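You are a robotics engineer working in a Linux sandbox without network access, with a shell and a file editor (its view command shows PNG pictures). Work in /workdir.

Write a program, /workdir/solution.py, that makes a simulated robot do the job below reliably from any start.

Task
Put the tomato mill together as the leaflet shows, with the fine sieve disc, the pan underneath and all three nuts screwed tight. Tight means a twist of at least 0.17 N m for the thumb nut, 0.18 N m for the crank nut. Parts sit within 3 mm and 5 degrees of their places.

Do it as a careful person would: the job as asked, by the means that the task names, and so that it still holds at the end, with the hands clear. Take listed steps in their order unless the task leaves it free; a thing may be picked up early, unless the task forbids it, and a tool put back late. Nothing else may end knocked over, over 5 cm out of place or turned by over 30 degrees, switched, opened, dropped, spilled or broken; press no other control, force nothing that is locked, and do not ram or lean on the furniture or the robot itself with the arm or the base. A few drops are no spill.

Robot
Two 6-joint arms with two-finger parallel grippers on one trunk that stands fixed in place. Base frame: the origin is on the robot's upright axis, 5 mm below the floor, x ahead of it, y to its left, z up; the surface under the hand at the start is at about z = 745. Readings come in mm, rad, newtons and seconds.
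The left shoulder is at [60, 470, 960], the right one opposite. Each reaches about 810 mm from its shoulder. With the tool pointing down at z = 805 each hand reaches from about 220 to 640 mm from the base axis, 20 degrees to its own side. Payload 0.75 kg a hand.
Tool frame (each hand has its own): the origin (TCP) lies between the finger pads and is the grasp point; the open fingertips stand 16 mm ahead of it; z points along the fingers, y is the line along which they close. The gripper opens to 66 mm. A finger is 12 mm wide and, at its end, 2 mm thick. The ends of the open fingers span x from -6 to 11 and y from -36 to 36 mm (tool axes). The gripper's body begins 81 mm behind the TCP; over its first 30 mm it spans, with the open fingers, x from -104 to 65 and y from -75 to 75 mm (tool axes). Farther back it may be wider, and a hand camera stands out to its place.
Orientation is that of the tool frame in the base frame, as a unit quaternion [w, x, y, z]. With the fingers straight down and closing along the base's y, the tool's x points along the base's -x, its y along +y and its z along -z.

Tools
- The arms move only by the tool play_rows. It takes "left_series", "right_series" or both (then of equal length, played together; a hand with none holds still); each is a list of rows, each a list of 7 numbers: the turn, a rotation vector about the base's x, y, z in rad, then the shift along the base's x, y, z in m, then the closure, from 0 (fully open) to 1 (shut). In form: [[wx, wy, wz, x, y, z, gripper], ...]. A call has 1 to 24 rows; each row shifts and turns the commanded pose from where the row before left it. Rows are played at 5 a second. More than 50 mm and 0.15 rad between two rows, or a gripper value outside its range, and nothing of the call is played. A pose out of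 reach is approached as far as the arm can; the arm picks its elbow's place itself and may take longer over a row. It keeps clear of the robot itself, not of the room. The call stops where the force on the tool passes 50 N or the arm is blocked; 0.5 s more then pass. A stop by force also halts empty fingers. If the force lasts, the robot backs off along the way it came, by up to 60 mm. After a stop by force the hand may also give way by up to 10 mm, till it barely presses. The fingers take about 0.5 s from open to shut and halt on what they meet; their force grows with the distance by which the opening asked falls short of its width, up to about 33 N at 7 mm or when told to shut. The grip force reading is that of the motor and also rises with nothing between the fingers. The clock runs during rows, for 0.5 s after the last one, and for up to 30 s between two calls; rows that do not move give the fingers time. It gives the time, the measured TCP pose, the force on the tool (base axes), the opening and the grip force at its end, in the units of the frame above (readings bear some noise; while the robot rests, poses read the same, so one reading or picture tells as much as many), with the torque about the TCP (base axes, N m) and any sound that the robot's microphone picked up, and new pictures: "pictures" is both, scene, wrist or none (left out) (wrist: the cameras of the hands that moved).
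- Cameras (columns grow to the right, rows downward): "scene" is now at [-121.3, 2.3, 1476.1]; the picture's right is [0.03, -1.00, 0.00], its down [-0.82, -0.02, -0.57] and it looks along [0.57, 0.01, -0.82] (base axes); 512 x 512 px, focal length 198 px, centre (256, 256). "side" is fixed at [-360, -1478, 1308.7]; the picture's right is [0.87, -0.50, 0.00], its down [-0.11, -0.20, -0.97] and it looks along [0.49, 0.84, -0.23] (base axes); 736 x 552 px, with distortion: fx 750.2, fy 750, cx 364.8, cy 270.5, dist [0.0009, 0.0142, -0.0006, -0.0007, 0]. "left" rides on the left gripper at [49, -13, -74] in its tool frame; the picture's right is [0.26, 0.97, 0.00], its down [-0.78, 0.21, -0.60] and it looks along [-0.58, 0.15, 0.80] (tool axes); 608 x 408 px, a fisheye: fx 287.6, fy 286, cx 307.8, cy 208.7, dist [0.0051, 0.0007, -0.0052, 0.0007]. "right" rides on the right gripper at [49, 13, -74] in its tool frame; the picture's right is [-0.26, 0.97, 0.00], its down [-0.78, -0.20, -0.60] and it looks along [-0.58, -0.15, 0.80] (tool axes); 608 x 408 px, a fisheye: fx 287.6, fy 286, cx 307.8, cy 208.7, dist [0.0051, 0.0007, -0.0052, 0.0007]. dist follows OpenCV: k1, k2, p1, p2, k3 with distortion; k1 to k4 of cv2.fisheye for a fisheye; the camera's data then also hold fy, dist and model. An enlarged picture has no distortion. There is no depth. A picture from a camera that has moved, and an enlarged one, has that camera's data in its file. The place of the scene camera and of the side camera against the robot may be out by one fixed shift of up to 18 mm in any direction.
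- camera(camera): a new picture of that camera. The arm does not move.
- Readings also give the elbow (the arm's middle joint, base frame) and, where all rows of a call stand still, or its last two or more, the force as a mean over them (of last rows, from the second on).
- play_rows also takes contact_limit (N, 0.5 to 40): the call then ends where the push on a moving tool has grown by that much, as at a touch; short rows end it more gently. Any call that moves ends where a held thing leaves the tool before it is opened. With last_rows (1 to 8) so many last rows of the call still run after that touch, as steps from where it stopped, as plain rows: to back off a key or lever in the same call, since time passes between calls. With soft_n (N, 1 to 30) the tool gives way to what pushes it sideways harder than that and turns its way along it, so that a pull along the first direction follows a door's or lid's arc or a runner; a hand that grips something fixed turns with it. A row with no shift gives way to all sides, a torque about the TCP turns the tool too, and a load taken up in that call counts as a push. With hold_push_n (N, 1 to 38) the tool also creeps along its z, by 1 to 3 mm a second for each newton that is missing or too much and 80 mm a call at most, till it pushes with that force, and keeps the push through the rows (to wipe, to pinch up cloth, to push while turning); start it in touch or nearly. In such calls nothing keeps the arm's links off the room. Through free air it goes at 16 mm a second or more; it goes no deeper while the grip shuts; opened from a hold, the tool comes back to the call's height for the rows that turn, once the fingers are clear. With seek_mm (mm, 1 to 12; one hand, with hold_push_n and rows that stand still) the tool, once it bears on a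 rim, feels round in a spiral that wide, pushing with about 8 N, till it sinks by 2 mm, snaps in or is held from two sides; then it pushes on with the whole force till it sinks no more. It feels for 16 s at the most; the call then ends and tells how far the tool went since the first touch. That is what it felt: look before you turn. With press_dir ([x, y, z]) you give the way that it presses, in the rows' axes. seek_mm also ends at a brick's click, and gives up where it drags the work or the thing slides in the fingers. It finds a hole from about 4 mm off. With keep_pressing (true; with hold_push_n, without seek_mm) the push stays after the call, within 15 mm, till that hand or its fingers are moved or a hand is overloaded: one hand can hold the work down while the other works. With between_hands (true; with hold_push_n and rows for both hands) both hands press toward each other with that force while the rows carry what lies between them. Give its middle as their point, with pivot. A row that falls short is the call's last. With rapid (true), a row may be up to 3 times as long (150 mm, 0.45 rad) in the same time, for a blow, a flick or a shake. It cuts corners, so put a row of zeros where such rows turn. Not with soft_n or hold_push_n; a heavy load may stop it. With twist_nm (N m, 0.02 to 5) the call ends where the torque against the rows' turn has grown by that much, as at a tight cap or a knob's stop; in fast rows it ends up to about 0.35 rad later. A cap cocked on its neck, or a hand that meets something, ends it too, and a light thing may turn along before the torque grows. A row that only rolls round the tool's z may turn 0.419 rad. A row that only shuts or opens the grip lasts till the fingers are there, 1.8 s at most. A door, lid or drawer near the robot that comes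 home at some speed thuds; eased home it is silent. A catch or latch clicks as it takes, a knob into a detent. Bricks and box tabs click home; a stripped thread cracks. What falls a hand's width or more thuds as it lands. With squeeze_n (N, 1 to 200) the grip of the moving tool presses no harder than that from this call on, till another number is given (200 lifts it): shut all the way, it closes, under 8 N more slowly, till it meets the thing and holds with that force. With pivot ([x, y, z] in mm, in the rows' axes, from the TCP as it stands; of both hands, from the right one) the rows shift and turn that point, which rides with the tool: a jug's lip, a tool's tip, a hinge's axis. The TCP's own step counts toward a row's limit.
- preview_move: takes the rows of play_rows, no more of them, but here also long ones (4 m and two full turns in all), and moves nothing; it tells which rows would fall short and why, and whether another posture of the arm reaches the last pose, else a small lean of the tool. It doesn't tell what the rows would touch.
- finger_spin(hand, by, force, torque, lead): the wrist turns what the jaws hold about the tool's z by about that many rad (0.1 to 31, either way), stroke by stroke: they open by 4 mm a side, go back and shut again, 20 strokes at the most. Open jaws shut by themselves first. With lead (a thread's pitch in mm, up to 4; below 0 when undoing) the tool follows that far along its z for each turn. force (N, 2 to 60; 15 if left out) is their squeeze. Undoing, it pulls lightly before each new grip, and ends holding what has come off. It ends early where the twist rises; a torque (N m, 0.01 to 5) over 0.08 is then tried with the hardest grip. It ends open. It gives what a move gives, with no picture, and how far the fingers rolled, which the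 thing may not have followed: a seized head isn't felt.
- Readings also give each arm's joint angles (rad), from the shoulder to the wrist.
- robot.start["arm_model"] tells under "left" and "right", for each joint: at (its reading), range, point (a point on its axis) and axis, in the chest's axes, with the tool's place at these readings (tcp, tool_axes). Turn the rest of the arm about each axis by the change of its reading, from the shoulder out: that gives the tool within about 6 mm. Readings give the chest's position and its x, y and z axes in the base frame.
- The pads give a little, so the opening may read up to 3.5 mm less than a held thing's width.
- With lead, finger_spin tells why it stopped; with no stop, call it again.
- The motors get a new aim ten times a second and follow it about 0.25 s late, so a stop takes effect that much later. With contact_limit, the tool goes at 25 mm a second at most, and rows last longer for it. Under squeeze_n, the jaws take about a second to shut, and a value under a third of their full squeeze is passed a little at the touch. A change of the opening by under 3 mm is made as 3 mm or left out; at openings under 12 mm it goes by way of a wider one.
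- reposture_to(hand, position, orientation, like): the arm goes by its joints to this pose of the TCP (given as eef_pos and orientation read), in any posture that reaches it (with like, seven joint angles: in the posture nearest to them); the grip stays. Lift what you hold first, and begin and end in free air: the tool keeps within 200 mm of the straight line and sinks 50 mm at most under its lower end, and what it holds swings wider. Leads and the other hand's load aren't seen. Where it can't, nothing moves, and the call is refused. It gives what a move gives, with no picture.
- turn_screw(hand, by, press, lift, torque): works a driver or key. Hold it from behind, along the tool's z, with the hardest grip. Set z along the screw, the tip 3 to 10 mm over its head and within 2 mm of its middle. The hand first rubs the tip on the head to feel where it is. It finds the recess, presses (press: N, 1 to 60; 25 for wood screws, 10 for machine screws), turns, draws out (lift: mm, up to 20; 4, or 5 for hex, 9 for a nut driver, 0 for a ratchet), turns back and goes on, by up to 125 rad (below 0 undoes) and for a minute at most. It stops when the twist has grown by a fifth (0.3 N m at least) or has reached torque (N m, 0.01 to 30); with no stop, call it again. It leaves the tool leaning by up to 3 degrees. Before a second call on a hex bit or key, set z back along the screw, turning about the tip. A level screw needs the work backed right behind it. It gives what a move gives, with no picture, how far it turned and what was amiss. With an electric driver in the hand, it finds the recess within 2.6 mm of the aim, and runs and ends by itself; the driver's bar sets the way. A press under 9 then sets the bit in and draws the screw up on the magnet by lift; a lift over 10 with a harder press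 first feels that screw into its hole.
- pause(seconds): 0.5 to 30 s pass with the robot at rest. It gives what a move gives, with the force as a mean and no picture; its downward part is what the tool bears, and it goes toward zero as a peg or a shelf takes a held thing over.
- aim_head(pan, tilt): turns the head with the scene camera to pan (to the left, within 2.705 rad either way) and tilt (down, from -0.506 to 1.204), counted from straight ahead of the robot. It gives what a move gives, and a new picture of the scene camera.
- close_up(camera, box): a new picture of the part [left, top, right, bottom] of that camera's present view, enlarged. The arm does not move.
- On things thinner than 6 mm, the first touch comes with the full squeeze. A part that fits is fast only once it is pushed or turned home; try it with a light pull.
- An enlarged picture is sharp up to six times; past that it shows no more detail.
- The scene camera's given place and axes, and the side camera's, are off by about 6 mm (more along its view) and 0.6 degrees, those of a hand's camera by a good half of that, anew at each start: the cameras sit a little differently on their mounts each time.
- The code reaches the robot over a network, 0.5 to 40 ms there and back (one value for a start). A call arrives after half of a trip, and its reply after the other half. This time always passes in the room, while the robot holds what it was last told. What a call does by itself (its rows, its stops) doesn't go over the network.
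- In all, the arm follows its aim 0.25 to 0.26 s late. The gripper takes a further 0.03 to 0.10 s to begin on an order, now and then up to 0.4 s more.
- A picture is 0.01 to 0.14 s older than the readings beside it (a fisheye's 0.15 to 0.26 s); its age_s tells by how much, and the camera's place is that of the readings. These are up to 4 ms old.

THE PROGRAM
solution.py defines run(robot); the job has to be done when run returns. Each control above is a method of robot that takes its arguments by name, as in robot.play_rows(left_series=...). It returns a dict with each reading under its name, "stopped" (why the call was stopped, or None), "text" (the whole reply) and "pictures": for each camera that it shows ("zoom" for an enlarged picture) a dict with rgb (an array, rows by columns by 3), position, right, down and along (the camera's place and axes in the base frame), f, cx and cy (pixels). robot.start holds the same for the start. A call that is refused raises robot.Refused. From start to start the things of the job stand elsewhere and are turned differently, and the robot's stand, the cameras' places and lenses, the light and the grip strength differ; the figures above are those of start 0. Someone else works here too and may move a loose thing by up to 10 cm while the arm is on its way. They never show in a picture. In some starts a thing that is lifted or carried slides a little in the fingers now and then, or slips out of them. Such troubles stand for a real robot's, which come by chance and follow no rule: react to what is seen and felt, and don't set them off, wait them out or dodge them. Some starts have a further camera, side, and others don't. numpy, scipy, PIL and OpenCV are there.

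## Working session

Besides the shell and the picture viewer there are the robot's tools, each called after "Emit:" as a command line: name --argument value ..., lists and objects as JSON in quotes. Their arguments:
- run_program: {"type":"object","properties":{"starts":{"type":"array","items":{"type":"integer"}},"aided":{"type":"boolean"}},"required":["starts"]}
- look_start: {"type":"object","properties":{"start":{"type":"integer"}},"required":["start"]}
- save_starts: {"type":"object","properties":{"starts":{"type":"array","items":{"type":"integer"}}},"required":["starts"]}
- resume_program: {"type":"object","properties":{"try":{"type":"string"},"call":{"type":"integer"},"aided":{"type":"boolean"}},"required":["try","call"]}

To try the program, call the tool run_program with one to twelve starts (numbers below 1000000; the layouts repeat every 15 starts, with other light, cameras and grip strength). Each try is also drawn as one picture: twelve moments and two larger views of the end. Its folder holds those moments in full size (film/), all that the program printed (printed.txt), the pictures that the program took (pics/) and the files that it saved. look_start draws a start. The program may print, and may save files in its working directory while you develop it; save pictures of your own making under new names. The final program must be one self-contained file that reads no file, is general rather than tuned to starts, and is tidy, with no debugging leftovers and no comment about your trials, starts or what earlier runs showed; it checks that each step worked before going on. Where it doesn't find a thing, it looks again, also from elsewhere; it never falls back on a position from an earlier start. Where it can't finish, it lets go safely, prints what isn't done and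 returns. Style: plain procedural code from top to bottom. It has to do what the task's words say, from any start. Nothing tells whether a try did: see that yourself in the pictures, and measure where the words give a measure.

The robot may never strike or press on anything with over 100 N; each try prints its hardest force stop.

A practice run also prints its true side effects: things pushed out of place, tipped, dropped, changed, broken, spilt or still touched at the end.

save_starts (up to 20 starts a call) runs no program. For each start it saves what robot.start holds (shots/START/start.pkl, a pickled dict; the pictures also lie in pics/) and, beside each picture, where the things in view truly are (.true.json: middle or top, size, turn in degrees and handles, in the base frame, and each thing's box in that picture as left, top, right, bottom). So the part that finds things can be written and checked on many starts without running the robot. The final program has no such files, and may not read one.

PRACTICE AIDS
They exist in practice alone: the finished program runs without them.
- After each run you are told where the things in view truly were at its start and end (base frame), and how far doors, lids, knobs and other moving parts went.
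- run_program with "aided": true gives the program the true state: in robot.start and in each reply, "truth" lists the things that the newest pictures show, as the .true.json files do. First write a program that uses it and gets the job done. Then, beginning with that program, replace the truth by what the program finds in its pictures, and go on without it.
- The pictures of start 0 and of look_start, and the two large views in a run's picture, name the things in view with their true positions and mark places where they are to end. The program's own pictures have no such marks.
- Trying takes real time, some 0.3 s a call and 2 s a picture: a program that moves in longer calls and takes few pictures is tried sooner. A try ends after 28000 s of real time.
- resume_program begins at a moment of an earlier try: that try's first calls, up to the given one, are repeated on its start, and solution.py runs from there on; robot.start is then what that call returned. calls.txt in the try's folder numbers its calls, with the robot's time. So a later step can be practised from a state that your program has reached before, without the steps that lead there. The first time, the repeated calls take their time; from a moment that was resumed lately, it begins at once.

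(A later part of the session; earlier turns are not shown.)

View /tmp/m.png

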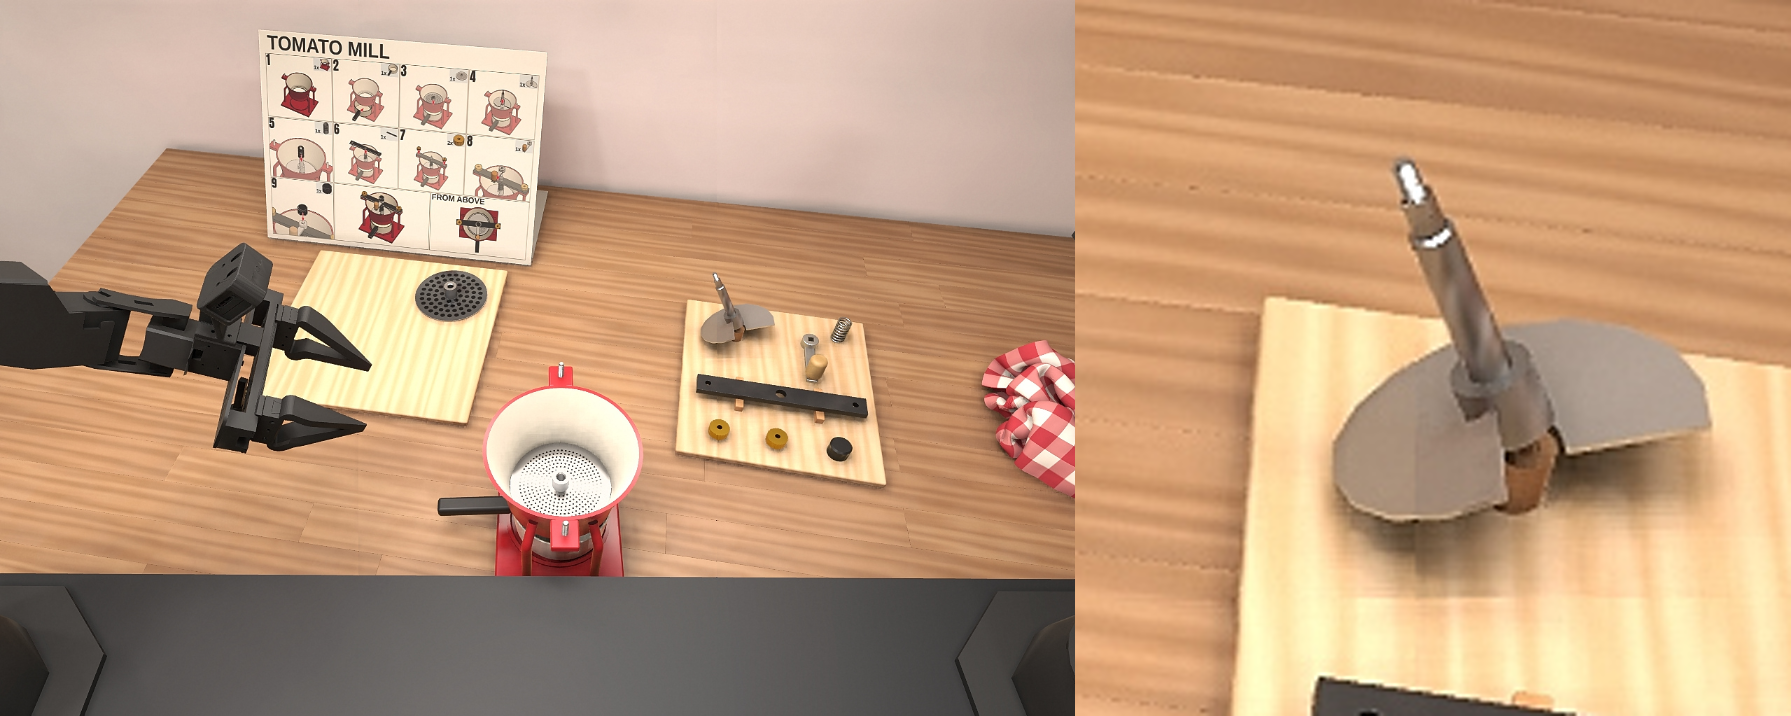

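```bash
cd /workdir && wc -l src/* && cat src/10_arm.py src/20_camera.py
```

```text
  311 src/10_arm.py
  195 src/20_camera.py
   70 src/30_shapes.py
   31 src/31_parts.py
  229 src/40_see.py
  116 src/50_find.py
  410 src/60_handle.py
  229 src/70_steps.py
   58 src/80_run.py
 1649 total
import itertools

import cv2
import numpy as np
from scipy.optimize import least_squares
from scipy.spatial import ConvexHull
from scipy.spatial.transform import Rotation

HANDS = ('left', 'right')
CAMERAS = HANDS + ('scene',)
SIDE = {'left': 1, 'right': -1}
UP = np.array([0., 0., 1.])
LEVEL = np.eye(3)[:2]
MIDDLE = np.array([480., 0., 745.])

# The arms, in mm.
SHOULDER = {hand: np.array([60., 470. * SIDE[hand], 960.]) for hand in HANDS}
UPPER_ARM = np.array([59.55, 0., 300.])
FOREARM, WRIST = 300., 199.8

# What the program knows: the robot, its newest readings, the calibration and where the things are.
S = {}


class Trouble(Exception):
    """A step did not work out."""


# ---------------------------------------------------------------- poses (4 x 4 matrices, mm)

def shift(x, y=None, z=None):
    T = np.eye(4)
    T[:3, 3] = x if y is None else (x, y, z)
    return T


def turn(vector):
    T = np.eye(4)
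    T[:3, :3] = cv2.Rodrigues(np.array(vector, float))[0]
    return T


def rx(degrees):
    return turn([np.radians(degrees), 0, 0])


def ry(degrees):
    return turn([0, np.radians(degrees), 0])


def rz(degrees):
    return turn([0, 0, np.radians(degrees)])


def inv(T):
    return np.linalg.inv(T)


def norm(v):
    return np.linalg.norm(v, axis=-1)


def unit(v):
    return v / np.maximum(norm(v), 1e-9)[..., None]


def apply(T, points):
    return np.asarray(points, float) @ T[:3, :3].T + T[:3, 3]


def wrap(degrees, period=360):
    return (degrees + period / 2) % period - period / 2


def bearing(v):
    return np.degrees(np.arctan2(v[1], v[0]))


def yaw_of(T):
    return bearing([T[0, 0] + T[1, 1], T[1, 0] - T[0, 1]])


def heading_of(T):
    return bearing(T[:3, 2] - T[:3, 0])


def tilt_of(T):
    return np.degrees(np.arccos(np.clip(T[2, 2], -1, 1)))


def between(A, B):
    """The turn and the shift, along the base's axes, that lead from A to B."""
    return np.r_[Rotation.from_matrix(B[:3, :3] @ A[:3, :3].T).as_rotvec(), B[:3, 3] - A[:3, 3]]


def stepped(T, step):
    """T turned about its own origin and shifted, along the base's axes."""
    N = turn(step[:3]) @ T
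    N[:3, 3] = T[:3, 3] + step[3:6]
    return N


def raised(T, height):
    return shift(0, 0, height) @ T


def tool_pose(point, heading, lean=0., roll=0.):
    """The tool at a point. Its camera looks toward the heading and its fingers lean that way; then it rolls."""
    return shift(point) @ rz(heading) @ ry(-lean) @ rz(roll) @ ry(180)


# ---------------------------------------------------------------- kinematics

def forward(hand, q):
    a = np.degrees(q)
    return (shift(SHOULDER[hand]) @ rz(a[0]) @ ry(a[1]) @ shift(UPPER_ARM) @ ry(a[2]) @ shift(0, 0, FOREARM)
            @ rz(a[3]) @ ry(a[4]) @ rz(a[5]) @ shift(0, 0, WRIST))


def inverse(hand, T):
    wrist = T[:3, 3] - WRIST * T[:3, 2] - SHOULDER[hand]
    upper, crook = norm(UPPER_ARM), np.arctan2(UPPER_ARM[0], UPPER_ARM[2])
    bend = np.arccos(np.clip((wrist @ wrist - upper ** 2 - FOREARM ** 2) / (2 * upper * FOREARM), -1, 1))
    waist = np.arctan2(wrist[1], wrist[0])
    shoulder = (np.arctan2(norm(wrist[:2]), wrist[2]) - crook
                - np.arctan2(FOREARM * np.sin(bend), upper + FOREARM * np.cos(bend)))
    M = (turn([0, 0, waist]) @ turn([0, shoulder + bend + crook, 0])).T @ T
    return np.array([waist, shoulder, bend + crook, np.arctan2(M[1, 2], M[0, 2]),
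                     np.arccos(np.clip(M[2, 2], -1, 1)), np.arctan2(M[2, 1], -M[2, 0])])


def true_pose(hand, q):
    """Where the tool truly is when the joints read q."""
    return S['base'][hand] @ forward(hand, q + S['offsets'][hand])


def joints_for(hand, T):
    """What the joints read when the tool truly is at T."""
    return inverse(hand, inv(S['base'][hand]) @ T) - S['offsets'][hand]


def reachable(hand, T):
    q = joints_for(hand, T)
    return q[1] < 1.17 and 0.5 < q[2] < 2.9 and abs(q[3]) < 2 and 0.35 < q[4] < 2.12 and abs(q[5]) < 3


def strain(hand, T):
    """How far the elbow is straighter than is good for fine moves, in rad."""
    return max(0.9 - joints_for(hand, T)[2], 0)


def slack(q):
    """How far the command leads each joint while it turns backward and forward, from weight and friction."""
    load = 1.3 * np.cos(q[1]) + 6.6 * np.sin(q[1]) + 3.9 * np.sin(q[1] + q[2])
    return np.array([[-1.5, -3 - 3.7 * load, -16, -3, -4, -3], [1.5, -2, -3, 3, 4, 3]]) / 1000


def read_pose(hand):
    w, x, y, z = S['now'][hand + '_orientation']
    return shift(S['now'][hand + '_eef_pos']) @ turn(Rotation.from_quat([x, y, z, w]).as_rotvec())


def joints(hand):
    return inverse(hand, read_pose(hand))


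def tool(hand):
    return true_pose(hand, joints(hand))


def gap(hand):
    return S['now'][hand + '_finger_gap']


def bears_down(hand):
    """Whether the hand pushes on something below it, by more than the joints' friction makes out."""
    return S['now'][hand + '_ft_force'][2] > 7


# ---------------------------------------------------------------- moving

def send(hand, rows, **options):
    try:
        S['now'] = S['robot'].play_rows(**{hand + '_series': rows}, **options)
    except S['robot'].Refused as refusal:
        raise Trouble('the %s arm refused to move: %s' % (hand, refusal))
    return S['now']['stopped'] or 'out of reach' * ('out of reach' in S['now']['text'])


def play(hand, aims, rest=0, **options):
    """Commands a series of joint angles, a row or more each, and notes how far the joints stay behind.
    A stretched arm's shoulder goes slowly, or its effort would read as a force on the tool."""
    last = forward(hand, joints(hand) + S['lag'][hand])
    rows = []
    for q in aims:
        pose, before = forward(hand, q), inverse(hand, last)
        step = between(last, pose)
        effort = abs(q[1] - before[1]) / max(min(q[2], before[2]) ** 3, 0.6) * min(1 + S['stops'] / 2, 3)
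        count = int(max(norm(step[:3]) / 0.148, norm(step[3:]) / 49, effort / 0.018)) + 1
        rows += [np.r_[step[:3] / count, step[3:] / count / 1000, S['closure'][hand]].tolist()] * count
        last = pose
    rows += [[0.] * 6 + [S['closure'][hand]]] * rest
    for first in range(0, len(rows), 24):
        stopped = send(hand, rows[first:first + 24], **options)
        if stopped:
            S['lag'][hand] = slack(joints(hand)).mean(0)
            S['stops'] += 'force' in stopped
            raise Trouble('the %s arm stopped: %s' % (hand, stopped))
    S['lag'][hand] = inverse(hand, last) - joints(hand)


def move(hand, *poses, speed=30., rest=0, straight=True, touching=False):
    """Goes through the poses at so many mm a row, in straight lines or by its joints, leading each by its slack."""
    last = tool(hand)
    path = [joints(hand)]
    for pose in poses:
        step, start = between(last, pose), path[-1]
        change = joints_for(hand, pose) - start
        angle = norm(step[:3]) if straight else abs(change).max()
        count = int(max(norm(step[3:]) / speed, angle / min(0.125, speed / 120))) + 1
        shares = list(np.arange(1, count + 1) / count)
        if norm(step[3:]) / count > 10:
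            shares[-1:] = [1 - 0.4 / count, 1 - 0.1 / count, 1]
        path += [joints_for(hand, stepped(last, step * k)) if straight else start + change * k for k in shares]
        last = pose
    lead, aims = S['lag'][hand], []
    for before, q in zip(path, path[1:]):
        lead = np.clip(lead + (q - before) * [1, 6, 2, 1, 1, 1], *slack(q))
        aims.append(q + lead)
    play(hand, aims, rest)
    if not touching:
        S['lag'][hand] += 0.6 * (np.clip(S['lag'][hand], *slack(path[-1])) - S['lag'][hand])


def relax(hand):
    """Takes the push off what the hand touches."""
    q = joints(hand)
    play(hand, [q + slack(q).mean(0)])


def eased(hand, T, axis=None):
    """The pose, leaned about an axis or away from the shoulder, as little as brings it within easy reach."""
    axis = np.cross(unit((T[:3, 3] - SHOULDER[hand]) * [1, 1, 0]), UP) if axis is None else axis
    poses = [stepped(T, np.r_[axis * np.radians(lean), 0, 0, 0]) for lean in sorted(range(-70, 70, 2), key=abs)]
    poses = [pose for pose in poses if reachable(hand, pose)]
    if not poses:
        raise Trouble('the %s arm cannot reach there' % hand)
    return min(poses, key=lambda pose: max(strain(hand, pose), 0.1))


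def travel(hand, goal, height, speed=35.):
    """Goes up to a height over the table, across, and down to the goal."""
    start, end = (eased(hand, raised(T, max(S['table'] + height - T[2, 3], 0))) for T in (tool(hand), goal))
    if start[2, 3] > tool(hand)[2, 3] + 3:
        move(hand, start, speed=speed)
    move(hand, end, speed=speed, straight=False)
    if end[2, 3] > goal[2, 3]:
        move(hand, goal, speed=speed)


def jacobian(hand, point):
    here = tool(hand) @ shift(point)
    return np.array([between(here, true_pose(hand, joints(hand) + 1e-4 * e) @ shift(point)) / 1e-4
                     for e in np.eye(6)]).T


def correction(J, error, weights):
    """The change of the joints that takes an error out. The shoulder sticks, so the others make it."""
    return np.linalg.lstsq(J * weights[:, None] * [1, 0, 1, 1, 1, 1], error * weights, rcond=1e-9)[0]


def nudge(hand, change):
    """Turns the joints by a little, keeping any push."""
    q, lag = joints(hand), S['lag'][hand]
    back, ahead = slack(q)
    lead = np.clip(lag + change * [1, 3, 1, 1, 1, 1], np.minimum(back, lag), np.maximum(ahead, lag))
    play(hand, [q + change + lead])


def settle(hand, goal, within=0.7, height=1.2, tilt=0.8, point=(0, 0, 0), tries=7):
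    """Trims the tool onto the goal."""
    weights = 1 / np.r_[np.radians([tilt, tilt, tilt / 2]), within, within, height]
    for attempt in range(tries):
        error = between(tool(hand) @ shift(point), goal @ shift(point))
        if max(norm(part) for part in np.split(error * weights, [3, 5])) < 1:
            break
        J = jacobian(hand, point)
        change = correction(J, error, weights)
        if norm((error - J @ change) * weights) > 0.8 and attempt < tries - 2:
            move(hand, goal, speed=3)
        else:
            nudge(hand, 0.7 * change)


def roll(hand, angle, step=0.41, **options):
    """Rolls the wrist alone, to an angle; tells whether it got there."""
    aim = joints(hand) + S['lag'][hand]
    count = int(abs(angle - aim[5]) / step) + 1
    row = np.r_[forward(hand, aim)[:3, 2] * (angle - aim[5]) / count, 0, 0, 0, S['closure'][hand]].tolist()
    stopped = any(send(hand, [row] * min(count - first, 24), **options) for first in range(0, count, 24))
    S['lag'][hand] = slack(aim).mean(0) if stopped else np.r_[aim[:5], angle] - joints(hand)
    return not stopped


def jaws(hand, opening, squeeze=200):
    """Opens the fingers to so many mm, or shuts them at 0."""
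    S['closure'][hand] = float(np.clip(1 - opening / 66, 0, 1))
    play(hand, [], rest=2, squeeze_n=squeeze)
    return gap(hand)


# ---------------------------------------------------------------- cameras

def given_place(picture):
    axes = np.c_[picture['right'], picture['down'], picture['along']]
    return shift(picture['position']) @ turn(Rotation.from_matrix(axes).as_rotvec())


def camera_place(camera, given):
    """Where a camera truly is, from where it is said to be."""
    if camera == 'scene':
        return S['base'][camera] @ given
    mount = S['mount'][camera]
    return true_pose(camera, inverse(camera, given @ inv(mount))) @ mount @ S['askew'][camera]


def snap(camera, box):
    picture = S['robot'].close_up(camera=camera, box=[int(round(v)) for v in box])['pictures']['zoom']
    given = given_place(picture)
    return {'camera': camera, 'rgb': np.ascontiguousarray(picture['rgb'], np.uint8), 'f': picture['f'],
            'centre': np.array([picture['cx'], picture['cy']]) - 0.5,
            'given': given, 'place': camera_place(camera, given),
            'hands': [(tool(hand), gap(hand)) for hand in HANDS]}


def look(camera, point, radius):
    """An enlarged picture of what lies within the radius round a point."""
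    lens = S['lens'][camera]
    given = given_place(lens) if camera == 'scene' else read_pose(camera) @ S['mount'][camera]
    x, y, z = apply(inv(camera_place(camera, given)), point)
    if camera == 'scene':
        middle, half = np.array([x, y]) / z, radius / z
    else:
        middle, half = unit(np.array([x, y])) * np.arctan2(np.hypot(x, y), z), np.arctan(radius / norm([x, y, z]))
    size = np.array(lens['rgb'].shape[1::-1])
    half = np.clip(half * lens['f'], size[0] / 12, size[1] / 2 - 4)
    middle = np.clip(middle * lens['f'] + [lens['cx'], lens['cy']], half, size - half)
    return snap(camera, np.r_[middle - half, middle + half])


def scene_tiles():
    lens = S['lens']['scene']
    size = 2 * round(lens['f'] / 4)
    corners = [np.round([lens['cx'] + i * size, lens['cy'] + j * size]) for j in (-1, 0) for i in (-1.5, -0.5, 0.5)]
    return [snap('scene', np.r_[corner, corner + size]) for corner in corners]


def survey():
    """One large picture of the whole table, from enlarged pictures of the scene camera."""
    tiles = scene_tiles()
    return dict(tiles[0], rgb=np.vstack([np.hstack([tile['rgb'] for tile in row]) for row in (tiles[:3], tiles[3:])]))


def project(view, points):
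    local = (points - view['place'][:3, 3]) @ view['place'][:3, :3]
    return local[..., :2] / np.maximum(local[..., 2:], 1.) * view['f'] + view['centre']


def rays(view, pixels):
    flat = (np.atleast_2d(pixels) - view['centre']) / view['f']
    return unit(np.c_[flat, np.ones(len(flat))]) @ view['place'][:3, :3].T


# ---------------------------------------------------------------- calibration

def parked(hand):
    return tool_pose([300, 480 * SIDE[hand], 1060], 0)


def matched_spots(views):
    """Pairs of pictures, with the pixels at which both show the same spots."""
    sift = cv2.SIFT_create(1800, contrastThreshold=0.008, enable_precise_upscale=True)
    found, pairs = [], []
    for view in views:
        dark = (cv2.GaussianBlur(view['rgb'].max(2), (0, 0), 2) < 75).astype(np.uint8)
        robot = cv2.dilate(cv2.erode(dark, np.ones((15, 15))), np.ones((31, 31)))
        keys, marks = sift.detectAndCompute(cv2.cvtColor(view['rgb'], cv2.COLOR_RGB2GRAY), 1 - robot)
        if len(keys) > 20:
            found.append((view, np.array([key.pt for key in keys]), np.sqrt(marks / marks.sum(1, keepdims=True))))
    for index, (a, pixels_a, marks_a) in enumerate(found):
        for b, pixels_b, marks_b in found[:index]:
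            if a['camera'] == b['camera'] == 'scene':
                continue
            alike = marks_a @ marks_b.T
            own, partner = np.arange(len(alike)), alike.argmax(1)
            best, mutual = alike.max(1), alike.argmax(0)[partner] == own
            alike[own, partner] = 0
            clear = mutual & (1 - best < 0.6 * (1 - alike.max(1)))
            if clear.sum() < 16:
                continue
            at_a, at_b = pixels_a[clear], pixels_b[partner[clear]]
            agree = cv2.findEssentialMat((at_a - a['centre']) / a['f'], (at_b - b['centre']) / b['f'], np.eye(3),
                                         cv2.RANSAC, 0.999, 0.004)[1]
            if agree is not None and agree.sum() >= 14:
                pairs.append((a, b, at_a[agree.ravel() > 0], at_b[agree.ravel() > 0]))
    return pairs


def table_plane(pairs):
    """The lowest level that many matched spots lie on, as its slopes and its height in the middle of the work."""
    spots = []
    for a, b, at_a, at_b in pairs:
        ray_a, ray_b = rays(a, at_a), rays(b, at_b)
        across = np.cross(ray_a, ray_b)
        reach = (np.cross(b['place'][:3, 3] - a['place'][:3, 3], ray_b) * across).sum(1) / (norm(across) ** 2 + 1e-12)
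        spots += list((a['place'][:3, 3] + reach[:, None] * ray_a)[norm(across) > 0.25])
    spots = np.array(spots)
    spots = spots[(norm(spots[:, :2] - MIDDLE[:2]) < 600) & (abs(spots[:, 2] - MIDDLE[2]) < 40)]
    terms = np.c_[spots[:, :2] - MIDDLE[:2], np.ones(len(spots))]
    _, cell, crowd = np.unique(spots[:, :2] // 30, axis=0, return_inverse=True, return_counts=True)
    weights = 1 / (crowd[cell.ravel()] + 2)
    slopes = np.linspace(-0.012, 0.012, 13)
    planes = np.array([(a, b, z) for a in slopes for b in slopes for z in np.arange(-30, 30) + MIDDLE[2]])
    scores = [weights @ (np.exp(-0.5 * above ** 2) - 3. * (abs(above + 10) < 3))
              for above in (spots[:, 2] - terms @ plane for plane in planes)]
    plane = planes[np.argmax(scores)]
    for _ in range(5):
        near = np.sqrt(weights) * np.exp(-0.15 * (spots[:, 2] - terms @ plane) ** 2)
        plane = np.linalg.lstsq(terms * near[:, None], spots[:, 2] * near, rcond=None)[0]
    return plane


def solve_calibration(views):
    """Finds how the arms stand, their joints' offsets and the cameras' seats that make all pictures agree."""
    pairs = matched_spots(views)
    for camera in CAMERAS:
        if sum(len(at) for a, b, at, _ in pairs if camera in (a['camera'], b['camera'])) < 150:
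            raise Trouble('the %s camera shows too little to calibrate by' % camera)
    pivots = (MIDDLE, MIDDLE, S['lens']['scene']['position'])
    spread = np.r_[[0.015, 0.015, 0.02, 12, 12, 12] * 3, [1e-6, 0.01, 0.015, 0.05, 0.05, 0.05] * 2,
                   [0.006, 0.006, 0.006, 3, 3, 6] * 2]

    def misses(x):
        values = (x * spread).reshape(7, 6)
        S['base'] = {camera: stepped(shift(pivot), step) @ inv(shift(pivot))
                     for camera, pivot, step in zip(CAMERAS, pivots, values)}
        S['offsets'] = dict(zip(HANDS, values[3:]))
        S['askew'] = {hand: stepped(np.eye(4), step) for hand, step in zip(HANDS, values[5:])}
        for view in views:
            view['place'] = camera_place(view['camera'], view['given'])
        out = [np.repeat(x / 3, 16)]
        for hand in HANDS:
            usual = tool_pose([400, 250 * SIDE[hand], 850], 0)
            out.append(np.repeat((true_pose(hand, inverse(hand, usual)) - usual)[:3, 3] / 8, 16))
        for a, b, at_a, at_b in pairs:
            base = unit(a['place'][:3, 3] - b['place'][:3, 3])
            ray_a, ray_b = rays(a, at_a), rays(b, at_b)
            across_a, across_b = np.cross(base, ray_a), np.cross(base, ray_b)
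            out.append((across_a * ray_b).sum(1) / np.hypot(norm(across_a), norm(across_b)) / 0.001)
        return np.concatenate(out)

    x = least_squares(misses, np.zeros(len(spread)), loss='soft_l1', f_scale=3, max_nfev=8).x
    x = least_squares(misses, x, loss='cauchy', max_nfev=12).x
    if np.median(abs(misses(x))) > 1.5:
        raise Trouble('the pictures do not agree on a calibration')
    rise_x, rise_y, S['table'] = table_plane(pairs)
    for camera in CAMERAS:
        S['base'][camera] = shift(MIDDLE) @ turn([-rise_y, rise_x, 0]) @ shift(-MIDDLE) @ S['base'][camera]
    print('  calib', len(pairs), np.degrees([rise_x, rise_y]), S['table'])  # DEV


def calibration_views(hand, drift):
    """Pictures of the work from postures that move every joint."""
    views = []
    for x, y, z, heading, lean, roll in (
            (330, 400, 1000, -25, 10, 0), (440, 400, 940, -25, 0, -55), (480, 300, 960, -25, 20, -80),
            (470, 220, 990, -30, 20, 50), (400, 300, 930, 20, 0, 0), (330, 250, 900, -35, 15, 25),
            (300, 120, 930, -70, 15, 80), (290, 30, 970, -55, 0, 30), (350, 130, 1000, -20, 25, -25),
            (400, 230, 1020, -50, -10, 0)):
        side = SIDE[hand]
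        move(hand, tool_pose([x - drift, y * side, z + drift], heading * side, lean, roll * side), speed=40, rest=3)
        views.append(snap(hand, [104, 4, 504, 404]))
    move(hand, parked(hand), speed=45)
    return views


def calibrate(robot):
    S.update(robot=robot, now=robot.start, lens=dict(robot.start['pictures']), closure=dict.fromkeys(HANDS, 0.),
             base=dict.fromkeys(CAMERAS, np.eye(4)), offsets=dict.fromkeys(HANDS, np.zeros(6)),
             askew=dict.fromkeys(HANDS, np.eye(4)))
    S['lag'] = {hand: slack(joints(hand)).mean(0) for hand in HANDS}
    S['mount'] = {hand: inv(read_pose(hand)) @ given_place(S['lens'][hand]) for hand in HANDS}
    for hand in HANDS:
        move(hand, parked(hand), speed=45)
    S['lens']['scene'] = robot.aim_head(pan=0., tilt=0.85)['pictures']['scene']
    views = []
    for drift in (0, 15, 30):
        views += calibration_views('left', drift) + calibration_views('right', drift)
        try:
            solve_calibration(views + scene_tiles())
            return views
        except Trouble as trouble:
            print(trouble)
    raise Trouble('the arms and cameras could not be calibrated')
```

```bash
cd /workdir && cat src/30_shapes.py src/31_parts.py
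```

```text
# ---------------------------------------------------------------- shapes
# A shape is a list of edges, of round sides (their outline depends on the view) and of solids that hide edges.

def path(points, spacing=1.5):
    points = np.array(points, float)
    along = np.r_[0, np.cumsum(norm(np.diff(points, axis=0)))]
    count = int(np.clip(along[-1] / spacing, 2, 3 * np.sqrt(along[-1]) + 20))
    stops = np.array([np.interp(np.linspace(0, along[-1], 2 * count + 1), along, axis) for axis in points.T]).T
    return [('edge', stops[1::2], unit(np.diff(stops[::2], axis=0)))]


def circle(r, z, x=0., y=0., start=0., end=360., count=120):
    a = np.radians(np.linspace(start, end, count + 1))
    return np.c_[x + r * np.cos(a), y + r * np.sin(a), z + 0 * a]


def ring(r, z, x=0., y=0.):
    return path(circle(r, z, x, y), min(1.5, r / 3))


def oblong(x0, x1, y0, y1, z):
    corners = [(x0, y0, z), (x1, y0, z), (x1, y1, z), (x0, y1, z)]
    return sum((path([corners[k - 1], corners[k]]) for k in range(4)), [])


def solid(*points):
    points = np.vstack(points)
    return [('solid', np.unique(ConvexHull(points).equations.round(5), axis=0), points)]


def block(x0, x1, y0, y1, z0, z1):
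    return solid([(x, y, z) for x in (x0, x1) for y in (y0, y1) for z in (z0, z1)])


def box(x0, x1, y0, y1, z0, z1):
    posts = sum((path([(x, y, z0), (x, y, z1)]) for x in (x0, x1) for y in (y0, y1)), [])
    return oblong(x0, x1, y0, y1, z0) + oblong(x0, x1, y0, y1, z1) + posts + block(x0, x1, y0, y1, z0, z1)


def side(r0, z0, r1, z1, x=0., y=0.):
    count = int(np.clip((z1 - z0) / 1.5, 2, 20))
    share = (np.arange(count) + 0.5) / count
    return [('side', np.c_[x + 0 * share, y + 0 * share, z0 + (z1 - z0) * share],
             (r0 + (r1 - r0) * share, (r1 - r0) / (z1 - z0)))]


def rod(r, z0, z1, x=0., y=0.):
    return side(r, z0, r, z1, x, y) + solid(circle(r, z0, x, y, count=24), circle(r, z1, x, y, count=24))


def drum(r, z0, z1, x=0., y=0.):
    return rod(r, z0, z1, x, y) + ring(r, z0, x, y) + ring(r, z1, x, y)


def wall(r0, z0, r1, z1, thickness):
    rims = ((r0, z0), (r0 - thickness, z0), (r1, z1), (r1 - thickness, z1))
    return sum((solid(*[circle(r, z, 0, 0, a, a + 20, 2) for r, z in rims]) for a in range(0, 360, 20)),
               side(r0, z0, r1, z1))


def blade(r, start, end, z0, z1):
    rim = circle(r, np.linspace(z0, z1, 15), 0, 0, start, end, 14)
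    root = rim * [0.22, 0.22, 1]
    shape = path(rim) + path([root[0], rim[0]]) + path([root[-1], rim[-1]])
    for k in range(14):
        top = np.r_[rim[k:k + 2], root[k:k + 2]]
        shape += solid(top, top - 1.5 * UP)
    return shape


# Each thing stands on its origin, with x pointing away from its front; sizes are scaled to what is seen.
STUD = 87.35
SHAPES = {
    'frame': box(-66, 66, -85, 85, 1.3, 6.6) + ring(51.8, 9) + ring(55.3, 70.6) + ring(44.2, 71.8)
    + wall(55.3, 70.6, 55.3, 89, 3.5) + wall(55.3, 89, 75, 145.6, 3.7) + ring(75, 145.6) + ring(71.3, 145.6)
    + sum((rod(4.3, 8, 95, 33.1 * i, 74 * j) for i in (-1, 1) for j in (-1, 1)), [])
    + sum((box(-12, 12, 75 * j, 100.5 * j, 138.2, 145) + rod(2.8, 145, 163.4, 0, STUD * j)
           + ring(2.2, 164.4, 0, STUD * j) for j in (-1, 1)), []),
    'pan': wall(48.3, 2.5, 51.6, 41, 2) + ring(51.9, 42.7) + ring(48.3, 2.4) + ring(47, 2)
    + box(-126, -53, -8.15, 8.15, 32.25, 38.7) + solid(circle(48, 0, count=18), circle(48, 2, count=18)),
    'disc': rod(50.8, 0, 2) + ring(50.8, 1.6) + drum(8.55, 2, 17.2) + ring(5, 17.2),
    'rotor': drum(10.4, 13.7, 32.6) + rod(5.67, 32.6, 78) + ring(5.67, 78) + box(-3.25, 3.25, -3.25, 3.25, 79, 89.6)
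    + rod(2.75, 89.6, 99) + ring(2.2, 100) + blade(46.4, -89, 190, 0.8, 28.8),
    'spring': rod(8.85, 1.5, 31) + ring(8.85, 31) + ring(7.05, 31) + ring(8.85, 1.5),
    'bar': box(-12.25, 12.25, -100.6, 100.6, 0.3, 7.4) + ring(6.3, 7.4) + ring(3.55, 7.4, 0, STUD)
    + ring(3.55, 7.4, 0, -STUD),
    'thumb nut': drum(11.8, 3.7, 13.2) + ring(3.1, 13.2) + drum(6, 0, 3.7) + ring(3.1, 0),
    'crank': drum(10.1, 0, 11.2) + oblong(-3.55, 3.55, -3.55, 3.55, 11.7) + box(-65.2, -10, -6.2, 6.2, 0.4, 4.2)
    + rod(10.35, 8, 32, -58.1),
    'crank nut': drum(12.35, 0, 14.3) + ring(10.45, 16.2) + ring(3.1, 0),
    'tip': rod(2.8, -10, -1) + ring(2.2, 0),
}
TEXTURES = {'spring': sum((ring(8.9, z) for z in (9, 16, 23)), [])}
ROUND = ('disc', 'spring', 'thumb nut', 'crank nut')

# The ranges of log(red / green), of log(green / blue) and of the strength of a thing's pattern.
LOOKS = {'grey': ([-0.2, -0.2, 0], [0.3, 0.35, 9]), 'frame': ([0.3, -0.3, 0], [1.3, 0.7, 9]),
         'crank': ([-0.1, -0.1, 0], [0.4, 0.7, 9]), 'thumb nut': ([0, 0.45, 0], [0.7, 2.5, 9]),
         'spring': ([-0.2, -0.2, 0.27], [0.3, 0.35, 9])}
```

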